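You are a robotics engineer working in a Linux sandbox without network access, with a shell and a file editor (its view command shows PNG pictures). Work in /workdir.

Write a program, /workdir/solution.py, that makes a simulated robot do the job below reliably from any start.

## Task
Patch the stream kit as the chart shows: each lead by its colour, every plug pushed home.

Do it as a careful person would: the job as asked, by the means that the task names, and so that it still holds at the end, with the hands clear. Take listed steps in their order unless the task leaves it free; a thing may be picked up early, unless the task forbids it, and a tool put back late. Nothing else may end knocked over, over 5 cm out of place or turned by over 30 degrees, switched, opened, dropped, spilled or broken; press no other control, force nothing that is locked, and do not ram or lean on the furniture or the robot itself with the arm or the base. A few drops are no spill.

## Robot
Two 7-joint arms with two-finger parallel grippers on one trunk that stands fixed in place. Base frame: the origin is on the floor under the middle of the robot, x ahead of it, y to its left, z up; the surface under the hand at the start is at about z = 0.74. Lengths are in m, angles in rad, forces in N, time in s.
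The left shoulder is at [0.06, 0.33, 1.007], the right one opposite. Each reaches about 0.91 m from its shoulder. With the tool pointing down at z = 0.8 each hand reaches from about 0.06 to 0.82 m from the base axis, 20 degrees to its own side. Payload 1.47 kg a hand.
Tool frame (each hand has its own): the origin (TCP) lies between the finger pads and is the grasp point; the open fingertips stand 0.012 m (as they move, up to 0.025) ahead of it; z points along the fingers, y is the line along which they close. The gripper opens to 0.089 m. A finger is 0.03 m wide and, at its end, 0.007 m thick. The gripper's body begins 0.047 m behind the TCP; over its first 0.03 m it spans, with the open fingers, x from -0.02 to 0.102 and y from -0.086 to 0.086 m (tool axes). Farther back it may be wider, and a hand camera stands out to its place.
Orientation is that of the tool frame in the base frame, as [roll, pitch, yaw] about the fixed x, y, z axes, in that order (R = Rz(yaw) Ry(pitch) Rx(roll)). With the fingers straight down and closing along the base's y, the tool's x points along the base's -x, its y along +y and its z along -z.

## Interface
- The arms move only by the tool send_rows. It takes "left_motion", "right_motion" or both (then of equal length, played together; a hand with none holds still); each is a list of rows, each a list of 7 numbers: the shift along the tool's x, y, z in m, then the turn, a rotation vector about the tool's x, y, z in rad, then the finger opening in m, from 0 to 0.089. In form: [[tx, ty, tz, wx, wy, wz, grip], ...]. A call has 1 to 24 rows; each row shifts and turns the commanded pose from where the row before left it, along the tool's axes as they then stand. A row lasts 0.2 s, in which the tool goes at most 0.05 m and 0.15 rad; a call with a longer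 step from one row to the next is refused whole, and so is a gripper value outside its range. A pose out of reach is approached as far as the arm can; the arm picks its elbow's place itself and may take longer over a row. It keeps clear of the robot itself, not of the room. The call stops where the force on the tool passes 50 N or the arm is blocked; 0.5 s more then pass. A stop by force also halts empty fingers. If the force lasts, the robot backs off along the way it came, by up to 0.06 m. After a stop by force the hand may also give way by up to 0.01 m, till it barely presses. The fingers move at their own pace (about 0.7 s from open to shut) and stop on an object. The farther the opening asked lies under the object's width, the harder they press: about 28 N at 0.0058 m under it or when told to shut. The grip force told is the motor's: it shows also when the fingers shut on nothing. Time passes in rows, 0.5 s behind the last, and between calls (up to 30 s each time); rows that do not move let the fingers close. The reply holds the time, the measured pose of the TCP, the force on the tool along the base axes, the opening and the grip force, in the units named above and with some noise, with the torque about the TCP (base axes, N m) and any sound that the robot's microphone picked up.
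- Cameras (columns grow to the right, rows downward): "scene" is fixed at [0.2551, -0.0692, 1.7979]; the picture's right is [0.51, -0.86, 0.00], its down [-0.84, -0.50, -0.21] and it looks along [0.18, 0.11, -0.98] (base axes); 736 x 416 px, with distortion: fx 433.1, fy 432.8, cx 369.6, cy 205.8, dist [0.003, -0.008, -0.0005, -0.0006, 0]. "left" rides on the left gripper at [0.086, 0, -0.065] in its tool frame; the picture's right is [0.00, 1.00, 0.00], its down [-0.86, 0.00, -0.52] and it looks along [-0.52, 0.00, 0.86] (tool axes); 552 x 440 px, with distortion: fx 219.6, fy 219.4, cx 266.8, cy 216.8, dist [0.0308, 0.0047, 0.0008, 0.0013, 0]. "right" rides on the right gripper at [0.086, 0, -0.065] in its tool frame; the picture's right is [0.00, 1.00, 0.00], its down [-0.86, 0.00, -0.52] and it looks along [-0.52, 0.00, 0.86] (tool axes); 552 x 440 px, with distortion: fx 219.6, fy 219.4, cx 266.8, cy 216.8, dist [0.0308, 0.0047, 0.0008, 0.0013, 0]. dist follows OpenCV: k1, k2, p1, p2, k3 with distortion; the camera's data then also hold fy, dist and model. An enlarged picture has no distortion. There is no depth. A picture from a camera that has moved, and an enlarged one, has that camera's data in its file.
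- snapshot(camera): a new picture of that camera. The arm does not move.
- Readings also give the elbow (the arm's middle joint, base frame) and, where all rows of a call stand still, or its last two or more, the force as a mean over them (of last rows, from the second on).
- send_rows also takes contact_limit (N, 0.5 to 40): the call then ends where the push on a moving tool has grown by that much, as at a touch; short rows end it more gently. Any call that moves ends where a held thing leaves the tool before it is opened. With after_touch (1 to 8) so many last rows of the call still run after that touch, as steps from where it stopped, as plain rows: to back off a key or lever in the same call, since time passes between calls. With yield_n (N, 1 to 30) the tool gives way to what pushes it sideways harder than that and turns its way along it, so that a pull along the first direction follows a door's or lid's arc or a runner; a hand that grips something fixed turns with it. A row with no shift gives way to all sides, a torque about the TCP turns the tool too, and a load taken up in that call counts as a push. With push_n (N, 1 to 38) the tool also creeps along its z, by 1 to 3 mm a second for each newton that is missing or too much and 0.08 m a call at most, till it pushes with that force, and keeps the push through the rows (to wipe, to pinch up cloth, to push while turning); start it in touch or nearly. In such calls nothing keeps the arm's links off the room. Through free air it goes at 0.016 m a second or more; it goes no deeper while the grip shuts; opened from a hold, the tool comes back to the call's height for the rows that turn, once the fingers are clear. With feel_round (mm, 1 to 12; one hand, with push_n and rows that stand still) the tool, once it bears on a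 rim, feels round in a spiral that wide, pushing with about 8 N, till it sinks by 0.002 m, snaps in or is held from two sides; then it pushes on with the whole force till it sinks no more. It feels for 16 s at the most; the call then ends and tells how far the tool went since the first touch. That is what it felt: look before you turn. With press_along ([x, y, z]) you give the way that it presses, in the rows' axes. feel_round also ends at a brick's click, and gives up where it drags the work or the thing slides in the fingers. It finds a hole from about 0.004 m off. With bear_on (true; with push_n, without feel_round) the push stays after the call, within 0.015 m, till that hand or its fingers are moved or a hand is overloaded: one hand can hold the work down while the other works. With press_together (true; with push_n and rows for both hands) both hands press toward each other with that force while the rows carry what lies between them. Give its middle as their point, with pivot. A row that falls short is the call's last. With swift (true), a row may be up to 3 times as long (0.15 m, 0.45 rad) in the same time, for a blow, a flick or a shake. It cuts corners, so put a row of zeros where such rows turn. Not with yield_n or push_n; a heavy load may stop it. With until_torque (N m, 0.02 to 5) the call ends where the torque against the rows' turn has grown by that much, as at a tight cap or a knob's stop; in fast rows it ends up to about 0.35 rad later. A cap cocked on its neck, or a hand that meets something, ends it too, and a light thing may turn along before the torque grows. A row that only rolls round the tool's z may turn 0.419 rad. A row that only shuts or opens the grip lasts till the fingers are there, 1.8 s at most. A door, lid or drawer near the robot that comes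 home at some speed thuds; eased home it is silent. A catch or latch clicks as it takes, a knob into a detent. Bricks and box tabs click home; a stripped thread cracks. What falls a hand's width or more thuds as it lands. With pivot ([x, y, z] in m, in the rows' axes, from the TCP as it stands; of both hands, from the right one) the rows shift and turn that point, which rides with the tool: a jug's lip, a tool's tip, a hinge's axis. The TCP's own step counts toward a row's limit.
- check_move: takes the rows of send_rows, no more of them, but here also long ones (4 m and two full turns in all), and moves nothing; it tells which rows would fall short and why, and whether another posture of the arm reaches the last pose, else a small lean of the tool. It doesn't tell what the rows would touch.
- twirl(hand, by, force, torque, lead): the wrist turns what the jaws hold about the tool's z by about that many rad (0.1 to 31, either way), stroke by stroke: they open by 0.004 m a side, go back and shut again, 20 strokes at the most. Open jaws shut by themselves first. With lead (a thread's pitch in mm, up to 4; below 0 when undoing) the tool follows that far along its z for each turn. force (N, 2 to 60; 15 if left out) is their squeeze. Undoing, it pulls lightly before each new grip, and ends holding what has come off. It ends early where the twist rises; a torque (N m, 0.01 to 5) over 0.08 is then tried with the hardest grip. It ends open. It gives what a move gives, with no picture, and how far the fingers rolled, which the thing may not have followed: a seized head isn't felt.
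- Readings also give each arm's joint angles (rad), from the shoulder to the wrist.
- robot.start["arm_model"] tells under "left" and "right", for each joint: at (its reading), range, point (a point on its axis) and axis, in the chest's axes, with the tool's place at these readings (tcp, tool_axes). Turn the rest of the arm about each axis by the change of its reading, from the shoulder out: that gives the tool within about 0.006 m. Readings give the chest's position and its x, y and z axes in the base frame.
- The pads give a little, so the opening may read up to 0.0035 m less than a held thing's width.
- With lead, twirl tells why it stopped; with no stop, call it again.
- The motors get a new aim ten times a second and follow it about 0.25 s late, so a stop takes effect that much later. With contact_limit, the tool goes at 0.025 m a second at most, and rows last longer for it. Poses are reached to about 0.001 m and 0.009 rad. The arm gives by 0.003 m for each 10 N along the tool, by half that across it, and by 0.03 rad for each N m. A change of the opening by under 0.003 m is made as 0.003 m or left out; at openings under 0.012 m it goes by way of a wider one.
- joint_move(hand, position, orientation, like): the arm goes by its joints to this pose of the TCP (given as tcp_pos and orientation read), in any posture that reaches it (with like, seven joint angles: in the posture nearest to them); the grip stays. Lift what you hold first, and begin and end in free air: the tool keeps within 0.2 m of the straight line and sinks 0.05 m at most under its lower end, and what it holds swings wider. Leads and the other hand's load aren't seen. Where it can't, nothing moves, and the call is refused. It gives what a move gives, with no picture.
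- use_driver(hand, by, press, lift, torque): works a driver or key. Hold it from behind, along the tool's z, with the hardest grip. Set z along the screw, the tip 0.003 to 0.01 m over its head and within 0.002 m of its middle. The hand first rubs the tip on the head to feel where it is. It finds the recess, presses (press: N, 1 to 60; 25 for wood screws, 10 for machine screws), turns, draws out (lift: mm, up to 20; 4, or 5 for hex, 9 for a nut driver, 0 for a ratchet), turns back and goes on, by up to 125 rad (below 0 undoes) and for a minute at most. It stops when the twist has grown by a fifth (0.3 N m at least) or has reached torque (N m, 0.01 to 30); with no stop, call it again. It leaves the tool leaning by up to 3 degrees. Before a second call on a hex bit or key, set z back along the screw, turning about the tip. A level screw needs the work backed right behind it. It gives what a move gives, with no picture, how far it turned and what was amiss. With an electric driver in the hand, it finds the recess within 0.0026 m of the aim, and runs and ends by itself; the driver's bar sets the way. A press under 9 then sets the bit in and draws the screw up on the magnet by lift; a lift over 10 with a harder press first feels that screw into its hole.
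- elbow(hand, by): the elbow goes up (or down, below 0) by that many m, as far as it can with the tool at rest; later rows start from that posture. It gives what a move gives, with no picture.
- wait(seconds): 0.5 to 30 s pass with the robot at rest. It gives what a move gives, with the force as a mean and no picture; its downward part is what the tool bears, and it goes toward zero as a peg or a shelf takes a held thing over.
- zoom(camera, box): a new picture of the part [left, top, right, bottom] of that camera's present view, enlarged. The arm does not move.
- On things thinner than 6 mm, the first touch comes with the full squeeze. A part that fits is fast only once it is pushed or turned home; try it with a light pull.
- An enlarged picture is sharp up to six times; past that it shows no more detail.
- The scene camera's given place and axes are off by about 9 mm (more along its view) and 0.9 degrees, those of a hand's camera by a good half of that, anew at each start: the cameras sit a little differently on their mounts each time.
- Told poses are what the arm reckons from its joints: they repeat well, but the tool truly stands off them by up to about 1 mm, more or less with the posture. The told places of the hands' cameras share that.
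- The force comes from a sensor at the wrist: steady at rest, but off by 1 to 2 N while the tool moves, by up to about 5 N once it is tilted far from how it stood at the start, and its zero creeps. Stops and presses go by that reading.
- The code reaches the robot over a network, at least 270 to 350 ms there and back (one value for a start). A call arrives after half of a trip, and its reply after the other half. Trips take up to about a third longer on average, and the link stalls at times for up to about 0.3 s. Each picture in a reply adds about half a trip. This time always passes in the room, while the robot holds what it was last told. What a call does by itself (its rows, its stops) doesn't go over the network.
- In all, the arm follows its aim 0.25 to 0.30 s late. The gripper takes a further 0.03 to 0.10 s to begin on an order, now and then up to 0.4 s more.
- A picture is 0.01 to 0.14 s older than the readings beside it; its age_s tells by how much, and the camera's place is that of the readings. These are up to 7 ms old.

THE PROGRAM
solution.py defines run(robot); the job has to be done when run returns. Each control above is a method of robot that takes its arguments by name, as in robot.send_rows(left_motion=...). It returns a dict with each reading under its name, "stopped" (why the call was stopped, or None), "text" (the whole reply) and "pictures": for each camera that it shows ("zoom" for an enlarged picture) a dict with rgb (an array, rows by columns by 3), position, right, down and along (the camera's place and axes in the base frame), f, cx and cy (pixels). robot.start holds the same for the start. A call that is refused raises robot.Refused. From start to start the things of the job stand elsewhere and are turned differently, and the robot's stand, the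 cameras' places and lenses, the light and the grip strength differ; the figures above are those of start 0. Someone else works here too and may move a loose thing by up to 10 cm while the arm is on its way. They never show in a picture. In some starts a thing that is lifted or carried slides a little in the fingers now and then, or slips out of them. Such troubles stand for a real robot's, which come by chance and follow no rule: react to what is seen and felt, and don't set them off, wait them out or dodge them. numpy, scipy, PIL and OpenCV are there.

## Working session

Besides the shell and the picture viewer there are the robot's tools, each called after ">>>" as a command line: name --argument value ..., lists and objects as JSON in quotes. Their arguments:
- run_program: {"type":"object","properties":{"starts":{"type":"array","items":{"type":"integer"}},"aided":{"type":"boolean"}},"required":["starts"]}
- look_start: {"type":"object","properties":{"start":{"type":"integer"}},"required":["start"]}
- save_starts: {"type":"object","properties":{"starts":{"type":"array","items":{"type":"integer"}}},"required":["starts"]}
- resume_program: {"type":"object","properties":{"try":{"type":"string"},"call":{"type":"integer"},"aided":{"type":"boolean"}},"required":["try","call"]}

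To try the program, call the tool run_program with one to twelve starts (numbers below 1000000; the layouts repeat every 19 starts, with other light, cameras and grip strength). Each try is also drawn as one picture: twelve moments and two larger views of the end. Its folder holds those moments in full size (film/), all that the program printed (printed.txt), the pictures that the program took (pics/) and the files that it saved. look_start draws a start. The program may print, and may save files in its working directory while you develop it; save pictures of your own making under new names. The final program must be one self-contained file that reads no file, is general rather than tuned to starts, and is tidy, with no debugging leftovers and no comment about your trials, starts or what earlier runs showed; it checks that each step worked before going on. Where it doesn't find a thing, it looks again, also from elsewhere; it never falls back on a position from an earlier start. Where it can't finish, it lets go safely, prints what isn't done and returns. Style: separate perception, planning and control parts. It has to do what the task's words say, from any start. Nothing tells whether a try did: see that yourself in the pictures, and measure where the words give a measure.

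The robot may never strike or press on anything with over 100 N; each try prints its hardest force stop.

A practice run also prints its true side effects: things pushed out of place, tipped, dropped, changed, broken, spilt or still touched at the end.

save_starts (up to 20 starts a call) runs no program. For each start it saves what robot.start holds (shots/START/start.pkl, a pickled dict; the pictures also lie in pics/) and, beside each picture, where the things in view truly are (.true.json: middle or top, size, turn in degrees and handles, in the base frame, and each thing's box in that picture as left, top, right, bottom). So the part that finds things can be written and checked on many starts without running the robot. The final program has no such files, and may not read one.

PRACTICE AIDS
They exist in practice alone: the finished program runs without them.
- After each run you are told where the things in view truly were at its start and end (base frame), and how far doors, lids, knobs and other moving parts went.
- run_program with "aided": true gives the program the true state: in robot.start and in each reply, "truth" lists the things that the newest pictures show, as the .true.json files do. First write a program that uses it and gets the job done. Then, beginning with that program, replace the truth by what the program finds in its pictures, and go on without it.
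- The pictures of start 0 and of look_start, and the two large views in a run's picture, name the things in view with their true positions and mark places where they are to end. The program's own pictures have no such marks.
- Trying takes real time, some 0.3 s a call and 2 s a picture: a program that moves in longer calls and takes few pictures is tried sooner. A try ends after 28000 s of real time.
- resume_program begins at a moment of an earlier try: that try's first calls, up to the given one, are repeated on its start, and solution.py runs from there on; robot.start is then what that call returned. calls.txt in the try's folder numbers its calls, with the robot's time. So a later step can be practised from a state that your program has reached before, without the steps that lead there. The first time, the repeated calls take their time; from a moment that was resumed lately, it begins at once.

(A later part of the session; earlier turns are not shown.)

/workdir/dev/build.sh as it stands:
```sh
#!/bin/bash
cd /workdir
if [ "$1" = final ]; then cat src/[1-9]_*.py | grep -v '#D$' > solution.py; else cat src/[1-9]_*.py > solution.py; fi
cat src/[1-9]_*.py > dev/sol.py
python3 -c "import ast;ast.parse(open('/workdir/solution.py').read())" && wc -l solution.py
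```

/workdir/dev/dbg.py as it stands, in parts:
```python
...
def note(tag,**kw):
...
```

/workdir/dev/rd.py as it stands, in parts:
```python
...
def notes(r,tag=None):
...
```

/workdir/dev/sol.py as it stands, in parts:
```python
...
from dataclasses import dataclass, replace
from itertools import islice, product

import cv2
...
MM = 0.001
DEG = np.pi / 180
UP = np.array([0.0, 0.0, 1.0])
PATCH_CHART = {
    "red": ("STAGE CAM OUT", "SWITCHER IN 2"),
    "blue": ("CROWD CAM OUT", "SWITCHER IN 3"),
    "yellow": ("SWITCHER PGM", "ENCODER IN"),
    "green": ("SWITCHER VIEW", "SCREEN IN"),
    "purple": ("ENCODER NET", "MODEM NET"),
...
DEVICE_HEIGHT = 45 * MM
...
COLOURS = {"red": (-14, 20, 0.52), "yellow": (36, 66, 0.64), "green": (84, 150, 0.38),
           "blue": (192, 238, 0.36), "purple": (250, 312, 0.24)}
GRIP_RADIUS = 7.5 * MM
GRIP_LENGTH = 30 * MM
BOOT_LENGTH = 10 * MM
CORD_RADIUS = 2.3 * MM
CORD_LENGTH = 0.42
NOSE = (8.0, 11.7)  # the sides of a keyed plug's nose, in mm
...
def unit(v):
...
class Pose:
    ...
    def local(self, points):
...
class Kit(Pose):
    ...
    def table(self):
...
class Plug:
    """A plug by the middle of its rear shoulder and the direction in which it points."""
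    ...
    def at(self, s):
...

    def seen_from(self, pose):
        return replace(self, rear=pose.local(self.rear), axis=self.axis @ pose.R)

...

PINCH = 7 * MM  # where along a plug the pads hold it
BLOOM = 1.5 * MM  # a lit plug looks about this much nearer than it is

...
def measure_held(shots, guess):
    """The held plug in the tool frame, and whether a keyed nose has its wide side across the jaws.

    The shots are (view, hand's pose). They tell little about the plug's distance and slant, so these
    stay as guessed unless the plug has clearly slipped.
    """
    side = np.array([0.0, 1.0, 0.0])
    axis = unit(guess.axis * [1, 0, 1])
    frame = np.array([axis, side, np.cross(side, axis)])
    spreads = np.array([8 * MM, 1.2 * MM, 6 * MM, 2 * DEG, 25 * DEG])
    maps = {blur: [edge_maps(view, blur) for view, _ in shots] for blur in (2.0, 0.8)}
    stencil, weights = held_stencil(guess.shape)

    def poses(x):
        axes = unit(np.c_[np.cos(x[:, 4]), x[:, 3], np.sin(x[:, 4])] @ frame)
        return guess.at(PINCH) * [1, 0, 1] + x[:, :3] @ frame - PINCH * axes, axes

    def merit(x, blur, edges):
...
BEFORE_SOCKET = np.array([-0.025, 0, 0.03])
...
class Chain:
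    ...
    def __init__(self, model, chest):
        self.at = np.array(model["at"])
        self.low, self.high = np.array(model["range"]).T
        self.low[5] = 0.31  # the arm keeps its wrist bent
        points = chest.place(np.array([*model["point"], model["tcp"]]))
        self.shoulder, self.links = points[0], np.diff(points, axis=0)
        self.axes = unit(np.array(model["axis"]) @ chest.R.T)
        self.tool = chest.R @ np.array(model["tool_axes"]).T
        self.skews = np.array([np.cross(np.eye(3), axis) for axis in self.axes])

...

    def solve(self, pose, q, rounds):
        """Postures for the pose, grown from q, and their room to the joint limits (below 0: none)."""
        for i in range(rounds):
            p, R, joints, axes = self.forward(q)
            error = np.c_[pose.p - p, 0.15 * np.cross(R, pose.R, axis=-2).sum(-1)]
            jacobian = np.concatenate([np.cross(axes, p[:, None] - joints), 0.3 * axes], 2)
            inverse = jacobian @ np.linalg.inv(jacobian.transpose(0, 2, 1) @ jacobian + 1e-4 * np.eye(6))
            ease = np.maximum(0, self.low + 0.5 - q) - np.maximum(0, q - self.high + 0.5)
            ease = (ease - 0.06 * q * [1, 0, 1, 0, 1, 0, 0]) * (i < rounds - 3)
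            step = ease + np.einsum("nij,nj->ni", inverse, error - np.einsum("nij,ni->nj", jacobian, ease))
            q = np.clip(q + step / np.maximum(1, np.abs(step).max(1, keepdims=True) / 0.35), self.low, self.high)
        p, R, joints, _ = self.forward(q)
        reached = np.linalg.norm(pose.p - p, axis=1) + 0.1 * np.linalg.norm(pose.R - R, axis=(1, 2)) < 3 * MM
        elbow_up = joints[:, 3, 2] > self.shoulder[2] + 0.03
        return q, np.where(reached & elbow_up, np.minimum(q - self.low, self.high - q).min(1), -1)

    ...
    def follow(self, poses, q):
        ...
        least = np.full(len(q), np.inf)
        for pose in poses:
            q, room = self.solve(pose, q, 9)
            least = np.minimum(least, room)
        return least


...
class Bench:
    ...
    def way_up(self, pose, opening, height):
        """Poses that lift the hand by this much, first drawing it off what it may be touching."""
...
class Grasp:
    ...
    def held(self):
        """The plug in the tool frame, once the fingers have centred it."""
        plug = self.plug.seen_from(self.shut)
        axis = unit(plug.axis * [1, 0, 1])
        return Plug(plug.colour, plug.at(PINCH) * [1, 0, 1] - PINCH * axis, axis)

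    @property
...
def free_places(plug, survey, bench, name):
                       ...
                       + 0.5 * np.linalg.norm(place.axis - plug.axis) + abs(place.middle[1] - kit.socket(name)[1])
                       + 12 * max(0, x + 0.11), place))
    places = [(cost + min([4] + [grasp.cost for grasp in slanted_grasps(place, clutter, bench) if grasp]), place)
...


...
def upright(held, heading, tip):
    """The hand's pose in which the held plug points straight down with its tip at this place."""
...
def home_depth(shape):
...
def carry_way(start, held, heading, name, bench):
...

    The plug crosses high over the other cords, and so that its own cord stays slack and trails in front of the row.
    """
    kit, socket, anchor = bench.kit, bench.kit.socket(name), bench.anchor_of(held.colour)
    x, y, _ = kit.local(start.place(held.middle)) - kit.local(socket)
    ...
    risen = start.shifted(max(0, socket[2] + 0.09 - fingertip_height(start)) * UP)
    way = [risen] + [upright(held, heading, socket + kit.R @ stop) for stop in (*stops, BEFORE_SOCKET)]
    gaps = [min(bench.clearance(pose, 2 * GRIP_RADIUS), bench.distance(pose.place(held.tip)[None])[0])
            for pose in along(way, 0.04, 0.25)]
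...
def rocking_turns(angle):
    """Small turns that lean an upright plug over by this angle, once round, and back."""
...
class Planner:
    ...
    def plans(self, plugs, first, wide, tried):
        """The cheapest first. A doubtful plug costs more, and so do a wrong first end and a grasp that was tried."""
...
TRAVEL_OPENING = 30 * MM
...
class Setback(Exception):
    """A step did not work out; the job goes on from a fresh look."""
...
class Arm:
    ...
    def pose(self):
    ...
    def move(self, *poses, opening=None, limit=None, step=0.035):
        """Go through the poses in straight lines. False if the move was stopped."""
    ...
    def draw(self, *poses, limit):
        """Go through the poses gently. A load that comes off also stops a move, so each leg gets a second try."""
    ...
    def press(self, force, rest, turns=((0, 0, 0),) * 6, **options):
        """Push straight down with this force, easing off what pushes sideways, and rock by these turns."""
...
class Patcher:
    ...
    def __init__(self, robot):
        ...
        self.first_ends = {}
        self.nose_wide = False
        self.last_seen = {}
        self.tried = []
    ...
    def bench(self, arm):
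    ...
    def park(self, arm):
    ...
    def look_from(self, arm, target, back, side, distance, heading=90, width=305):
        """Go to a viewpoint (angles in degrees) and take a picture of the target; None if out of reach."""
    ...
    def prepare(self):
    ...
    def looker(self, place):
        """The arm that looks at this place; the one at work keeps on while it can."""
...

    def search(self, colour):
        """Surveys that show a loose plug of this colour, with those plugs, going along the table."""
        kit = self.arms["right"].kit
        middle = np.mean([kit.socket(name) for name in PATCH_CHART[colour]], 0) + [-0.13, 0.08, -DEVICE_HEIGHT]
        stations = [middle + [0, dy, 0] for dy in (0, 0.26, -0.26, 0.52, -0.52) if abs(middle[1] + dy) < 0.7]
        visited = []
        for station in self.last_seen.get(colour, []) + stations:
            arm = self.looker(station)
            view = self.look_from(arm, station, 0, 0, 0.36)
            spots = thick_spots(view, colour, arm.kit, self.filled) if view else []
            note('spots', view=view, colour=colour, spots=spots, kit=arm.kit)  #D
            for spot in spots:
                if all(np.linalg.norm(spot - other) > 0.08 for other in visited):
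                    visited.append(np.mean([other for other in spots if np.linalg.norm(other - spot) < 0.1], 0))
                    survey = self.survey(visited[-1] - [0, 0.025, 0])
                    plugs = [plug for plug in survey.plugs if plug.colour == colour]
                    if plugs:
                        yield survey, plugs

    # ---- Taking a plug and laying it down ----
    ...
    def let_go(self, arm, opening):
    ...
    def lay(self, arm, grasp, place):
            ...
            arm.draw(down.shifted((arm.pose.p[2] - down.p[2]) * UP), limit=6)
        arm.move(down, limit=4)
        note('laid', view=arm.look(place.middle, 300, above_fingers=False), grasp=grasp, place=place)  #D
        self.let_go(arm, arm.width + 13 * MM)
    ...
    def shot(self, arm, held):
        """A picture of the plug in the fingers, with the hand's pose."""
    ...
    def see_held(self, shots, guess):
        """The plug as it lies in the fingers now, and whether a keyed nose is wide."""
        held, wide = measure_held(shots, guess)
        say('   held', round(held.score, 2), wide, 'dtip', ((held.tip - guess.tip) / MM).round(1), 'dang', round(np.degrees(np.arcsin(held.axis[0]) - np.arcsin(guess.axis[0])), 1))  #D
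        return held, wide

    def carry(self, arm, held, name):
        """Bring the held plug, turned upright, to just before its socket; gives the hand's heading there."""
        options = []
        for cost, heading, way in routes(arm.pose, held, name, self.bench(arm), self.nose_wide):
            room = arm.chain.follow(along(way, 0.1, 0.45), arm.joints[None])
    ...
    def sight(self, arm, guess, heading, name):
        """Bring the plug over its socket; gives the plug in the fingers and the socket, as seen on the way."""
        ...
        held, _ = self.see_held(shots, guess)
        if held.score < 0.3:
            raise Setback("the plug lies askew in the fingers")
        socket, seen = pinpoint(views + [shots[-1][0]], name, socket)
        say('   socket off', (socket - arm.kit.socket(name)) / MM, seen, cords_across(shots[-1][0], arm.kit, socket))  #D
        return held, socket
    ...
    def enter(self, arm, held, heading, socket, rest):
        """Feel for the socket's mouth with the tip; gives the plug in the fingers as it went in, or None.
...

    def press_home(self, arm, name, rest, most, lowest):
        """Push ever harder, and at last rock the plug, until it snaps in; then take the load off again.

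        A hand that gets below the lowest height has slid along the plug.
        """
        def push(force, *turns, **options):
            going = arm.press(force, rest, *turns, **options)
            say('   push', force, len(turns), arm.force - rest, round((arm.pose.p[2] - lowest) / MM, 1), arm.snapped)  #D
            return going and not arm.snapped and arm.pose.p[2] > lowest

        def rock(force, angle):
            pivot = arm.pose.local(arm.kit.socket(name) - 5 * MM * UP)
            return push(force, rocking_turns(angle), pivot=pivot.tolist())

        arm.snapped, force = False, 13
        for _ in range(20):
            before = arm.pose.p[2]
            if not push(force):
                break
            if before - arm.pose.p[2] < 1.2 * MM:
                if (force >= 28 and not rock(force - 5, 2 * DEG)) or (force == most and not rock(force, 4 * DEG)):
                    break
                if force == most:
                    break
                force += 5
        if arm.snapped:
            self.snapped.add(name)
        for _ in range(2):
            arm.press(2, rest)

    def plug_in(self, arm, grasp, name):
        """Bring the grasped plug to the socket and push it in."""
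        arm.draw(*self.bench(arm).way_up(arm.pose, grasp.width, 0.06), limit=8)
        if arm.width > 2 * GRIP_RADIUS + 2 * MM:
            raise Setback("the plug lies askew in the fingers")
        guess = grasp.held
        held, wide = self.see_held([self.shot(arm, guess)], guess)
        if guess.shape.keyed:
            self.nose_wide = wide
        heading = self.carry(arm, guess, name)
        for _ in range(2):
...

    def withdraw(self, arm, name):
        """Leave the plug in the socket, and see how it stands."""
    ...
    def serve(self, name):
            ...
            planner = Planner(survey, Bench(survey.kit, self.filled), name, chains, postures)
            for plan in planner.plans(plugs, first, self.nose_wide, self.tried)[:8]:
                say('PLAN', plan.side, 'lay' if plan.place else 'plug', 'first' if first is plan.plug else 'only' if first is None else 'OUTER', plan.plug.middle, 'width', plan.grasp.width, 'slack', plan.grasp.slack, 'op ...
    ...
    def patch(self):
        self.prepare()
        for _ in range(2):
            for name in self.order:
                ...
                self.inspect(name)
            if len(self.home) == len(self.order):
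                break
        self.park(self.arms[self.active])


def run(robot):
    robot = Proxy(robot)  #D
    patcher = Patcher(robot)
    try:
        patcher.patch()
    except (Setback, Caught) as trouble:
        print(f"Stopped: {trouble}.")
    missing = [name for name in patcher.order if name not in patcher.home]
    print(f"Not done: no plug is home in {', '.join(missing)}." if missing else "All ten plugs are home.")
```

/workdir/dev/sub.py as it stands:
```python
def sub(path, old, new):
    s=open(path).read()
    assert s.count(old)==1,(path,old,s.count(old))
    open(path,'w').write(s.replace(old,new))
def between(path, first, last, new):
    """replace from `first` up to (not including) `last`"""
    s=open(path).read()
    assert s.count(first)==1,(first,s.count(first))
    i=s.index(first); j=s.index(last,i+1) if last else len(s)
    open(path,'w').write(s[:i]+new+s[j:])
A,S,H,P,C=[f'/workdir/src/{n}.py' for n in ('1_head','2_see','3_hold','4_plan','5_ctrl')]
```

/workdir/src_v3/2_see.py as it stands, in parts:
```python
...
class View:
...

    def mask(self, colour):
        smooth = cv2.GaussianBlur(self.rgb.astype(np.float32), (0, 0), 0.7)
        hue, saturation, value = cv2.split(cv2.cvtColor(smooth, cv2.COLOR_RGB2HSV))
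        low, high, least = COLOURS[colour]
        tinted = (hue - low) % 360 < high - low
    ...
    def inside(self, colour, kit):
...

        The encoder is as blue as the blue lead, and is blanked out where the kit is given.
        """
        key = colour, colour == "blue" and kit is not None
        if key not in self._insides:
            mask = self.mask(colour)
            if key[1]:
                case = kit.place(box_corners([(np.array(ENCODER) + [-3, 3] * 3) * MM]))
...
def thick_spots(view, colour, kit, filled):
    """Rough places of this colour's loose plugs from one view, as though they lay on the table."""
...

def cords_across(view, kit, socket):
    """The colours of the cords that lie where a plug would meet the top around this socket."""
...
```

View /workdir/v/a.png

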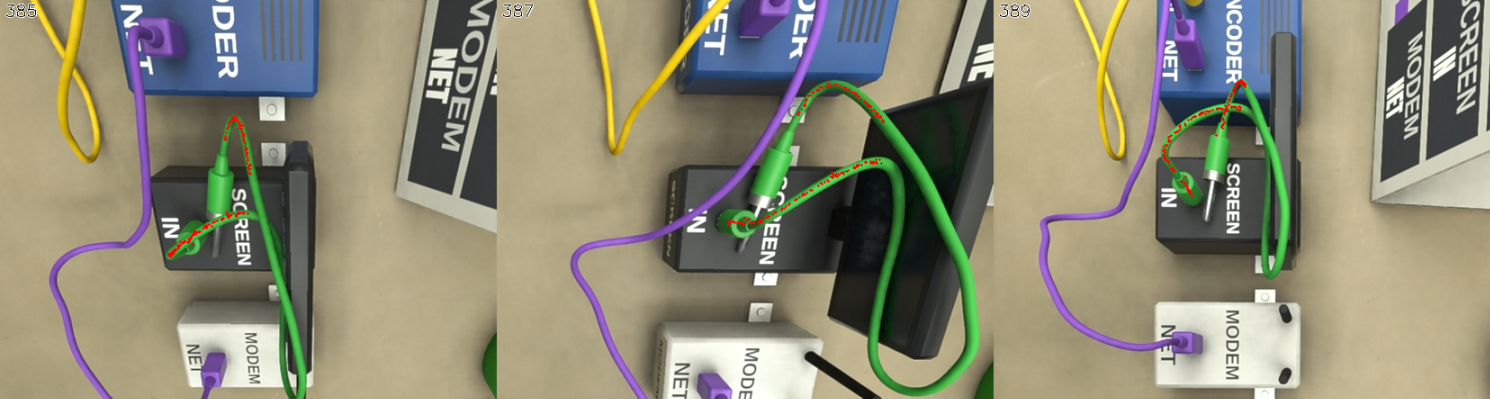

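```bash
cd /workdir && python3 - <<'E'
import sys; sys.path.insert(0,'dev')
from sub import *
# A
sub(P,"        self.low[5] = 0.31  # the arm keeps its wrist bent\n","        self.low[5] = 0.31  # the arm keeps its wrist bent where it can\n")
sub(P,'''    def solve(self, pose, q, rounds):
        """Postures for the pose, grown from q, and their room to the joint limits (below 0: none)."""
''','''    def solve(self, pose, q, rounds, unbend=0.0):
        """Postures for the pose, grown from q, and their room to the joint limits (below 0: none)."""
        low = self.low - unbend * np.eye(7)[5]
''')
sub(P,"keepdims=True) / 0.35), self.low, self.high)","keepdims=True) / 0.35), low, self.high)")
sub(P,"np.minimum(q - self.low, self.high - q).min(1), -1)","np.minimum(q - low, self.high - q).min(1), -1)")
sub(P,"q, room = self.solve(pose, q, 9)","q, room = self.solve(pose, q, 9, unbend=0.3)")
# B
sub(P,'''    The plug crosses high over the other cords, and so that its own cord stays slack and trails in front of the row.
''','''    The plug crosses high over the other cords, and so that its own cord stays slack and trails in front of the row.
    The hand leans toward the robot only when it has arrived.
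''')
sub(P,'''    way = [risen] + [upright(held, heading, socket + kit.R @ stop) for stop in (*stops, BEFORE_SOCKET)]
''','''    sideways = min(heading, 120 * DEG)
    way = [risen] + [upright(held, sideways, socket + kit.R @ stop) for stop in stops]
    if heading > sideways:
        way += [upright(held, each, socket + kit.R @ BEFORE_SOCKET + 0.05 * UP) for each in (sideways, heading)]
    way.append(upright(held, heading, socket + kit.R @ BEFORE_SOCKET))
''')
# D
sub(P,'''                       + 12 * max(0, x + 0.11), place))''','''                       + 12 * max(0, x + 0.11) + 3 * (np.linalg.norm(place.middle - plug.middle) < 0.03), place))''')
# E
sub(S,'''        The encoder is as blue as the blue lead, and is blanked out where the kit is given.
        """
        key = colour, colour == "blue" and kit is not None
        if key not in self._insides:
            mask = self.mask(colour)
''','''        Other cords that lie across it are seen through. The encoder is as blue as the blue lead,
        and is blanked out where the kit is given.
        """
        key = colour, colour == "blue" and kit is not None
        if key not in self._insides:
            mask = self.mask(colour)
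            others = cv2.dilate(sum(self.mask(other) for other in COLOURS if other != colour), np.ones((5, 5)))
            window = cv2.getStructuringElement(cv2.MORPH_ELLIPSE, (int(self.f / 55) * 2 + 1,) * 2)
            mask = mask | (cv2.morphologyEx(mask, cv2.MORPH_CLOSE, window) & (others > 0))
''')
sub(S,'''    def mask(self, colour):
        smooth = cv2.GaussianBlur(self.rgb.astype(np.float32), (0, 0), 0.7)
        hue, saturation, value = cv2.split(cv2.cvtColor(smooth, cv2.COLOR_RGB2HSV))
''','''    @cached_property
    def hsv(self):
        return cv2.split(cv2.cvtColor(cv2.GaussianBlur(self.rgb.astype(np.float32), (0, 0), 0.7), cv2.COLOR_RGB2HSV))

    def mask(self, colour):
        hue, saturation, value = self.hsv
''')
sub(A,"from itertools import islice, product\n","from functools import cached_property\nfrom itertools import islice, product\n")
between(S,"def cords_across(",None,"")
sub(C,", seen, cords_across(shots[-1][0], arm.kit, socket))  #D",", seen)  #D")
sub(C,'''        """Surveys that show a loose plug of this colour, with those plugs, going along the table."""
        kit = self.arms["right"].kit
        middle = np.mean([kit.socket(name) for name in PATCH_CHART[colour]], 0) + [-0.13, 0.08, -DEVICE_HEIGHT]
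        stations = [middle + [0, dy, 0] for dy in (0, 0.26, -0.26, 0.52, -0.52) if abs(middle[1] + dy) < 0.7]
        visited = []
        for station in self.last_seen.get(colour, []) + stations:
            arm = self.looker(station)
            view = self.look_from(arm, station, 0, 0, 0.36)
            spots = thick_spots(view, colour, arm.kit, self.filled) if view else []
            note('spots', view=view, colour=colour, spots=spots, kit=arm.kit)  #D
            for spot in spots:
                if all(np.linalg.norm(spot - other) > 0.08 for other in visited):
                    visited.append(np.mean([other for other in spots if np.linalg.norm(other - spot) < 0.1], 0))
                    survey = self.survey(visited[-1] - [0, 0.025, 0])
                    plugs = [plug for plug in survey.plugs if plug.colour == colour]
                    if plugs:
                        yield survey, plugs
''','''        """Surveys that show a loose plug of this colour, with those plugs."""
        visited = []
        for place in self.likely_places(colour):
            if all(np.linalg.norm(place - other) > 0.06 for other in visited):
                visited.append(place)
                survey = self.survey(place - [0, 0.025, 0])
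                plugs = [plug for plug in survey.plugs if plug.colour == colour]
                if plugs:
                    yield survey, plugs
''')
sub(C,'''    def search(self, colour):''','''    def likely_places(self, colour):
        """Where single pictures along the table hint at a plug of this colour, and after that all along it."""
        kit = self.arms["right"].kit
        middle = np.mean([kit.socket(name) for name in PATCH_CHART[colour]], 0) + [-0.13, 0.08, -DEVICE_HEIGHT]
        stations = [middle + [0, dy, 0] for dy in (0, 0.24, -0.24, 0.48, -0.48) if abs(middle[1] + dy) < 0.7]
        remembered = self.last_seen.get(colour, [])
        for i, station in enumerate(remembered + stations):
            arm = self.looker(station)
            view = self.look_from(arm, station, 0, 0, 0.36)
            spots = thick_spots(view, colour, arm.kit, self.filled) if view else []
            note('spots', view=view, colour=colour, spots=spots, kit=arm.kit)  #D
            for spot in spots:
                yield np.mean([other for other in spots if np.linalg.norm(other - spot) < 0.1], 0)
            if i < len(remembered):
                yield station
        yield from stations

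    def search(self, colour):''')
# C
sub(C,"        self.nose_wide = False\n","        self.noses = {}  # for a keyed socket, whether its plug last lay with its wide side level\n")
sub(C,'''    def carry(self, arm, held, name):''','''    def nose_wide(self, name):
        """As last seen; else as is usual, for a lead's loose end rolls over when the other one goes in."""
        return self.noses.get(name, any(other in self.filled for other in PATCH_CHART[self.colour_for[name]]))

    def carry(self, arm, held, name):''')
sub(C,"self.bench(arm), self.nose_wide):","self.bench(arm), self.nose_wide(name)):")
sub(C,"planner.plans(plugs, first, self.nose_wide, self.tried)","planner.plans(plugs, first, self.nose_wide(name), self.tried)")
# F
sub(C,'''        held, wide = measure_held(shots, guess)
''','''        held, wide = measure_held(shots, guess)
''')
sub(C,'''np.arcsin(guess.axis[0])), 1))  #D
        return held, wide
''','''np.arcsin(guess.axis[0])), 1))  #D
        if held.score < 0.35 or held.axis @ guess.axis < np.cos(22 * DEG):
            raise Setback("the plug lies askew in the fingers")
        return held, wide
''')
sub(C,'''        if held.score < 0.3:
            raise Setback("the plug lies askew in the fingers")
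        socket, seen''','''        socket, seen''')
between(C,"    def press_home(","    def withdraw(",'''    def press_home(self, arm, name, rest, most, lowest):
        """Push ever harder, and at last rock the plug, until it snaps in; then take the load off again.

        A hand that gets below the lowest height has slid along the plug.
        """
        def pushes():
            pivot = {"pivot": arm.pose.local(arm.kit.socket(name) - 5 * MM * UP).tolist()}
            for force in range(13, most + 1, 5):
                for _ in range(8):
                    before = arm.pose.p[2]
                    yield force, {}
                    if before - arm.pose.p[2] < 1.2 * MM:
                        break
                if force >= 28:
                    pivot["pivot"] = arm.pose.local(arm.kit.socket(name) - 5 * MM * UP).tolist()
                    yield force - 5, dict(pivot, turns=rocking_turns(2 * DEG))
            yield most, dict(pivot, turns=rocking_turns(4 * DEG))

        arm.snapped = False
        for force, options in pushes():
            going = arm.press(force, rest, **options)
            say('   push', force, len(options), arm.force - rest, round((arm.pose.p[2] - lowest) / MM, 1), arm.snapped)  #D
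            if not going or arm.snapped or arm.pose.p[2] < lowest:
                break
        if arm.snapped:
            self.snapped.add(name)
        for _ in range(2):
            arm.press(2, rest)

    def push_in(self, arm, held, heading, socket, name, rest):
        """Push the entered plug home. False if that failed and the plug has been lifted again."""
        home = upright(held, heading, socket - home_depth(held.shape) * UP).p[2]
        self.press_home(arm, name, rest, 33, home - 4 * MM)
        note('athome', socket=socket, name=name, snapped=arm.snapped)  #D
        if arm.snapped or -2 * MM < arm.pose.p[2] - home < 6 * MM:
            return True
        return not arm.draw(upright(held, heading, socket + 12 * MM * UP), limit=8)

    def plug_in(self, arm, grasp, name):
        """Bring the grasped plug to the socket and push it in."""
        arm.draw(*self.bench(arm).way_up(arm.pose, grasp.width, 0.06), limit=8)
        if arm.width > 2 * GRIP_RADIUS + 2 * MM:
            raise Setback("the plug lies askew in the fingers")
        guess = grasp.held
        held, self.noses[name] = self.see_held([self.shot(arm, guess)], guess)
        if np.linalg.norm(held.tip - guess.tip) > 5 * MM:
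            guess = held.centred()
        heading = self.carry(arm, guess, name)
        for _ in range(2):
            held, socket = self.sight(arm, guess, heading, name)
            rest = arm.force
            held = self.enter(arm, held, heading, socket, rest)
            if held is not None and self.push_in(arm, held, heading, socket, name, rest):
                return
            arm.draw(upright(guess, heading, socket + arm.kit.R @ BEFORE_SOCKET), limit=7)
        raise Setback("the plug did not go into the socket")

''')
sub(P,'''        plug = self.plug.seen_from(self.shut)
        axis = unit(plug.axis * [1, 0, 1])
        return Plug(plug.colour, plug.at(PINCH) * [1, 0, 1] - PINCH * axis, axis)
''','''        return self.plug.seen_from(self.shut).centred()
''')
sub(A,'''    def seen_from(self, pose):''','''    def centred(self):
        """A plug that is given in the tool frame, set midway between the fingers."""
        axis = unit(self.axis * [1, 0, 1])
        return Plug(self.colour, self.at(PINCH) * [1, 0, 1] - PINCH * axis, axis)

    def seen_from(self, pose):''')
sub(H,"PINCH = 7 * MM  # where along a plug the pads hold it\n","")
sub(A,"BOOT_LENGTH = 10 * MM\n","BOOT_LENGTH = 10 * MM\nPINCH = 7 * MM  # where along a plug the pads hold it\n")
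sub(H,'''    axis = unit(guess.axis * [1, 0, 1])
    frame = np.array([axis, side, np.cross(side, axis)])
''','''    frame = np.array([guess.axis, side, np.cross(side, guess.axis)])
''')
sub(H,"return guess.at(PINCH) * [1, 0, 1] + x[:, :3] @ frame","return guess.at(PINCH) + x[:, :3] @ frame")
sub(C,"        arm.move(down, limit=4)\n","        arm.draw(down, limit=4)\n")
E
tail -5 src/2_see.py; dev/build.sh
WIDE=1 python3 dev/plan.py 23.2 165:"ENCODER NET";WIDE=1 python3 dev/plan.py 23.6 232:"ENCODER NET"; WIDE=1 python3 dev/plan.py 23.10 139:"ENCODER NET"; WIDE=1 python3 dev/plan.py 23.1 139:"ENCODER NET"; python3 - <<'E'
import sys; sys.path.insert(0,'dev')
from rd import *
for x in notes('23.3','spots'):
    if 240<x['n']<260: print(x['n'],x['colour'],thick_spots(x['view'],x['colour'],x['kit'],['ENCODER IN','SCREEN IN']))
E
python3 dev/plan.py 23.3 297:VIEW
```

```text
    rears, axes = poses(best[None])
    say('      standing', colour, round(score, 2), best * [57, 57, 1000])  #D
    return Plug(colour, rears[0], axes[0], score) if score > 0.35 else None


1831 solution.py
165 ENCODER NET [('purple', array([ 0.3  , -0.317,  0.748]), 114, 0, np.float64(0.96))]
  times 0.4 0.3 12
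   right 0.65 0.26 spot [ 0.3   -0.316  0.754] slack 0.0 open 0.033 R [-0.326  0.729 -0.602] None [ 1.071 -1.297 -1.397  2.446 -0.339  1.539 -1.673]
   right 0.7 0.26 spot [ 0.3   -0.316  0.754] slack 0.0 open 0.033 R [-0.326  0.729 -0.602] None [ 0.938 -0.733 -1.355  2.463  0.042  1.457 -2.129]
   right 1.04 0.66 spot [ 0.3   -0.316  0.758] slack 0.0 open 0.033 R [-0.326  0.729 -0.602] None [ 1.07  -1.294 -1.387  2.443 -0.329  1.544 -1.671]
   right 1.08 0.63 spot [ 0.3   -0.316  0.753] slack 0.0 open 0.033 R [-0.294  0.657 -0.695] None [ 1.015 -1.174 -1.308  2.495 -0.321  1.483 -1.715]
232 ENCODER NET [('purple', array([ 0.289, -0.337,  0.748]), 113, 0, np.float64(0.95))]
  times 0.5 0.5 18
   right 0.75 0.1 spot [ 0.288 -0.335  0.755] slack 0.0 open 0.033 R [-0.337  0.798 -0.5  ] None [ 0.983 -0.909 -1.495  2.417 -0.046  1.542 -2.059]
   right 0.97 0.26 spot [ 0.288 -0.336  0.754] slack 0.0 open 0.033 R [-0.31   0.736 -0.602] None [ 1.    -1.318 -1.393  2.443 -0.353  1.592 -1.689]
   right 1.05 0.26 spot [ 0.288 -0.336  0.754] slack 0.0 open 0.033 R [-0.31   0.736 -0.602] None [ 0.802 -0.587 -1.312  2.461  0.118  1.506 -2.28 ]
   right 1.14 0.5 spot [ 0.288 -0.335  0.759] slack 0.0 open 0.033 R [-0.337  0.798 -0.5  ] None [ 0.976 -0.896 -1.484  2.414 -0.032  1.549 -2.065]
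139 ENCODER NET [('purple', array([ 0.28 , -0.376,  0.748]), 119, 0, np.float64(0.96))]
  times 0.4 0.7 14
   right 1.86 0.89 spot [ 0.281 -0.373  0.755] slack 0.0 open 0.038 R [-0.216  0.839 -0.5  ] None [ 0.836 -1.026 -1.494  2.409 -0.125  1.566 -1.973]
   right 1.97 1.04 spot [ 0.279 -0.374  0.755] slack 0.0 open 0.033 R [-0.426  0.754 -0.5  ] None [ 1.072 -1.081 -1.539  2.279 -0.206  1.719 -2.003]
   right 2.16 0.8 spot [ 0.28  -0.375  0.752] slack 0.0 open 0.033 R [-0.354  0.626 -0.695] None [ 1.024 -1.341 -1.333  2.367 -0.453  1.739 -1.739]
   right 2.19 1.05 spot [ 0.282 -0.374  0.754] slack 0.0 open 0.038 R [-0.199  0.773 -0.602] None [ 0.848 -1.35  -1.392  2.435 -0.373  1.617 -1.673]
139 ENCODER NET [('purple', array([ 0.446, -0.273,  0.748]), 116, 0, np.float64(0.96))]
  times 0.4 0.3 8
   right 0.53 0.1 spot [ 0.445 -0.271  0.755] slack 0.0 open 0.033 R [-0.373  0.782 -0.5  ] None [-0.187  0.338 -0.146  1.933  0.712  1.733 -2.577]
   right 0.82 0.26 spot [ 0.445 -0.272  0.754] slack 0.0 open 0.033 R [-0.344  0.721 -0.602] None [-0.103  0.256 -0.197  1.985  0.67   1.641 -2.545]
   right 0.84 0.26 spot [ 0.445 -0.272  0.754] slack 0.0 open 0.033 R [-0.344  0.721 -0.602] None [ 1.65  -1.143 -1.597  2.029 -0.252  1.41  -1.709]
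   right 0.95 0.5 spot [ 0.445 -0.271  0.759] slack 0.0 open 0.033 R [-0.373  0.782 -0.5  ] None [-0.18   0.333 -0.155  1.93   0.713  1.741 -2.573]
244 green [array([ 0.4581, -0.0596,  0.7475])]
246 green [array([ 0.4591, -0.0602,  0.7475])]
248 green []
251 green []
254 green []
257 green []
259 green [array([ 0.459 , -0.0613,  0.7476])]
297 SWITCHER VIEW [('green', array([ 0.458, -0.058,  0.748]), 107, 0, np.float64(0.83))]
  times 0.4 0.5 10
   right 2.52 1.61 spot [ 0.46  -0.055  0.753] slack 0.0 open 0.038 R [-0.023  0.719 -0.695] None [ 0.296 -0.015 -0.002  2.331  1.065  0.917 -2.035]
   right 2.82 1.61 spot [ 0.46  -0.055  0.753] slack 0.0 open 0.038 R [-0.023  0.719 -0.695] None [ 0.296 -0.015 -0.002  2.331  1.065  0.917 -2.035]
   right 2.94 2.27 spot [ 0.459 -0.054  0.754] slack 0.0 open 0.038 R [-0.025  0.798 -0.602] None [ 0.38   0.012 -0.141  2.345  1.196  0.999 -2.176]
   right 2.94 2.27 spot [ 0.459 -0.054  0.754] slack 0.0 open 0.038 R [-0.025  0.798 -0.602] None [ 1.863 -0.361 -1.537  2.384  0.883  0.707 -1.996]
```

```bash
cd /workdir && python3 - <<'E'
import sys; sys.path.insert(0,'dev')
from sub import *
between(C,"        def pushes():","        arm.snapped = False\n        for force",'''        def rocking(angle):
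            pivot = arm.pose.local(arm.kit.socket(name) - 5 * MM * UP)
            return {"turns": rocking_turns(angle), "pivot": pivot.tolist()}

        def pushes():
            for force in range(13, most + 1, 5):
                for _ in range(8):
                    before = arm.pose.p[2]
                    yield force, {}
                    if before - arm.pose.p[2] < 1.2 * MM:
                        break
                if force >= 28:
                    yield force - 5, rocking(2 * DEG)
            yield most, rocking(4 * DEG)

''')
sub(C,'''            if len(self.home) == len(self.order):
                break
        self.park(self.arms[self.active])
''','''            if len(self.home) == len(self.order):
                return

    def stand_back(self):
        """Leave the hand that was at work empty and clear of the kit, as far as that goes without force."""
        arm = self.arms[self.active or "right"]
        try:
            if arm.kit is not None:
                self.let_go(arm, max(TRAVEL_OPENING, arm.opening))
            self.park(arm)
        except Caught as trouble:
            print(f"The hand stays where it is: {trouble}.")
''')
sub(C,'''        print(f"Stopped: {trouble}.")
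''','''        print(f"Stopped: {trouble}.")
    patcher.stand_back()
''')
sub(C,'''        self.prepare()
        for _ in range(2):''','''        self.prepare()
        for _ in range(3):''')
E
dev/build.sh
```

```text
1843 solution.py
```

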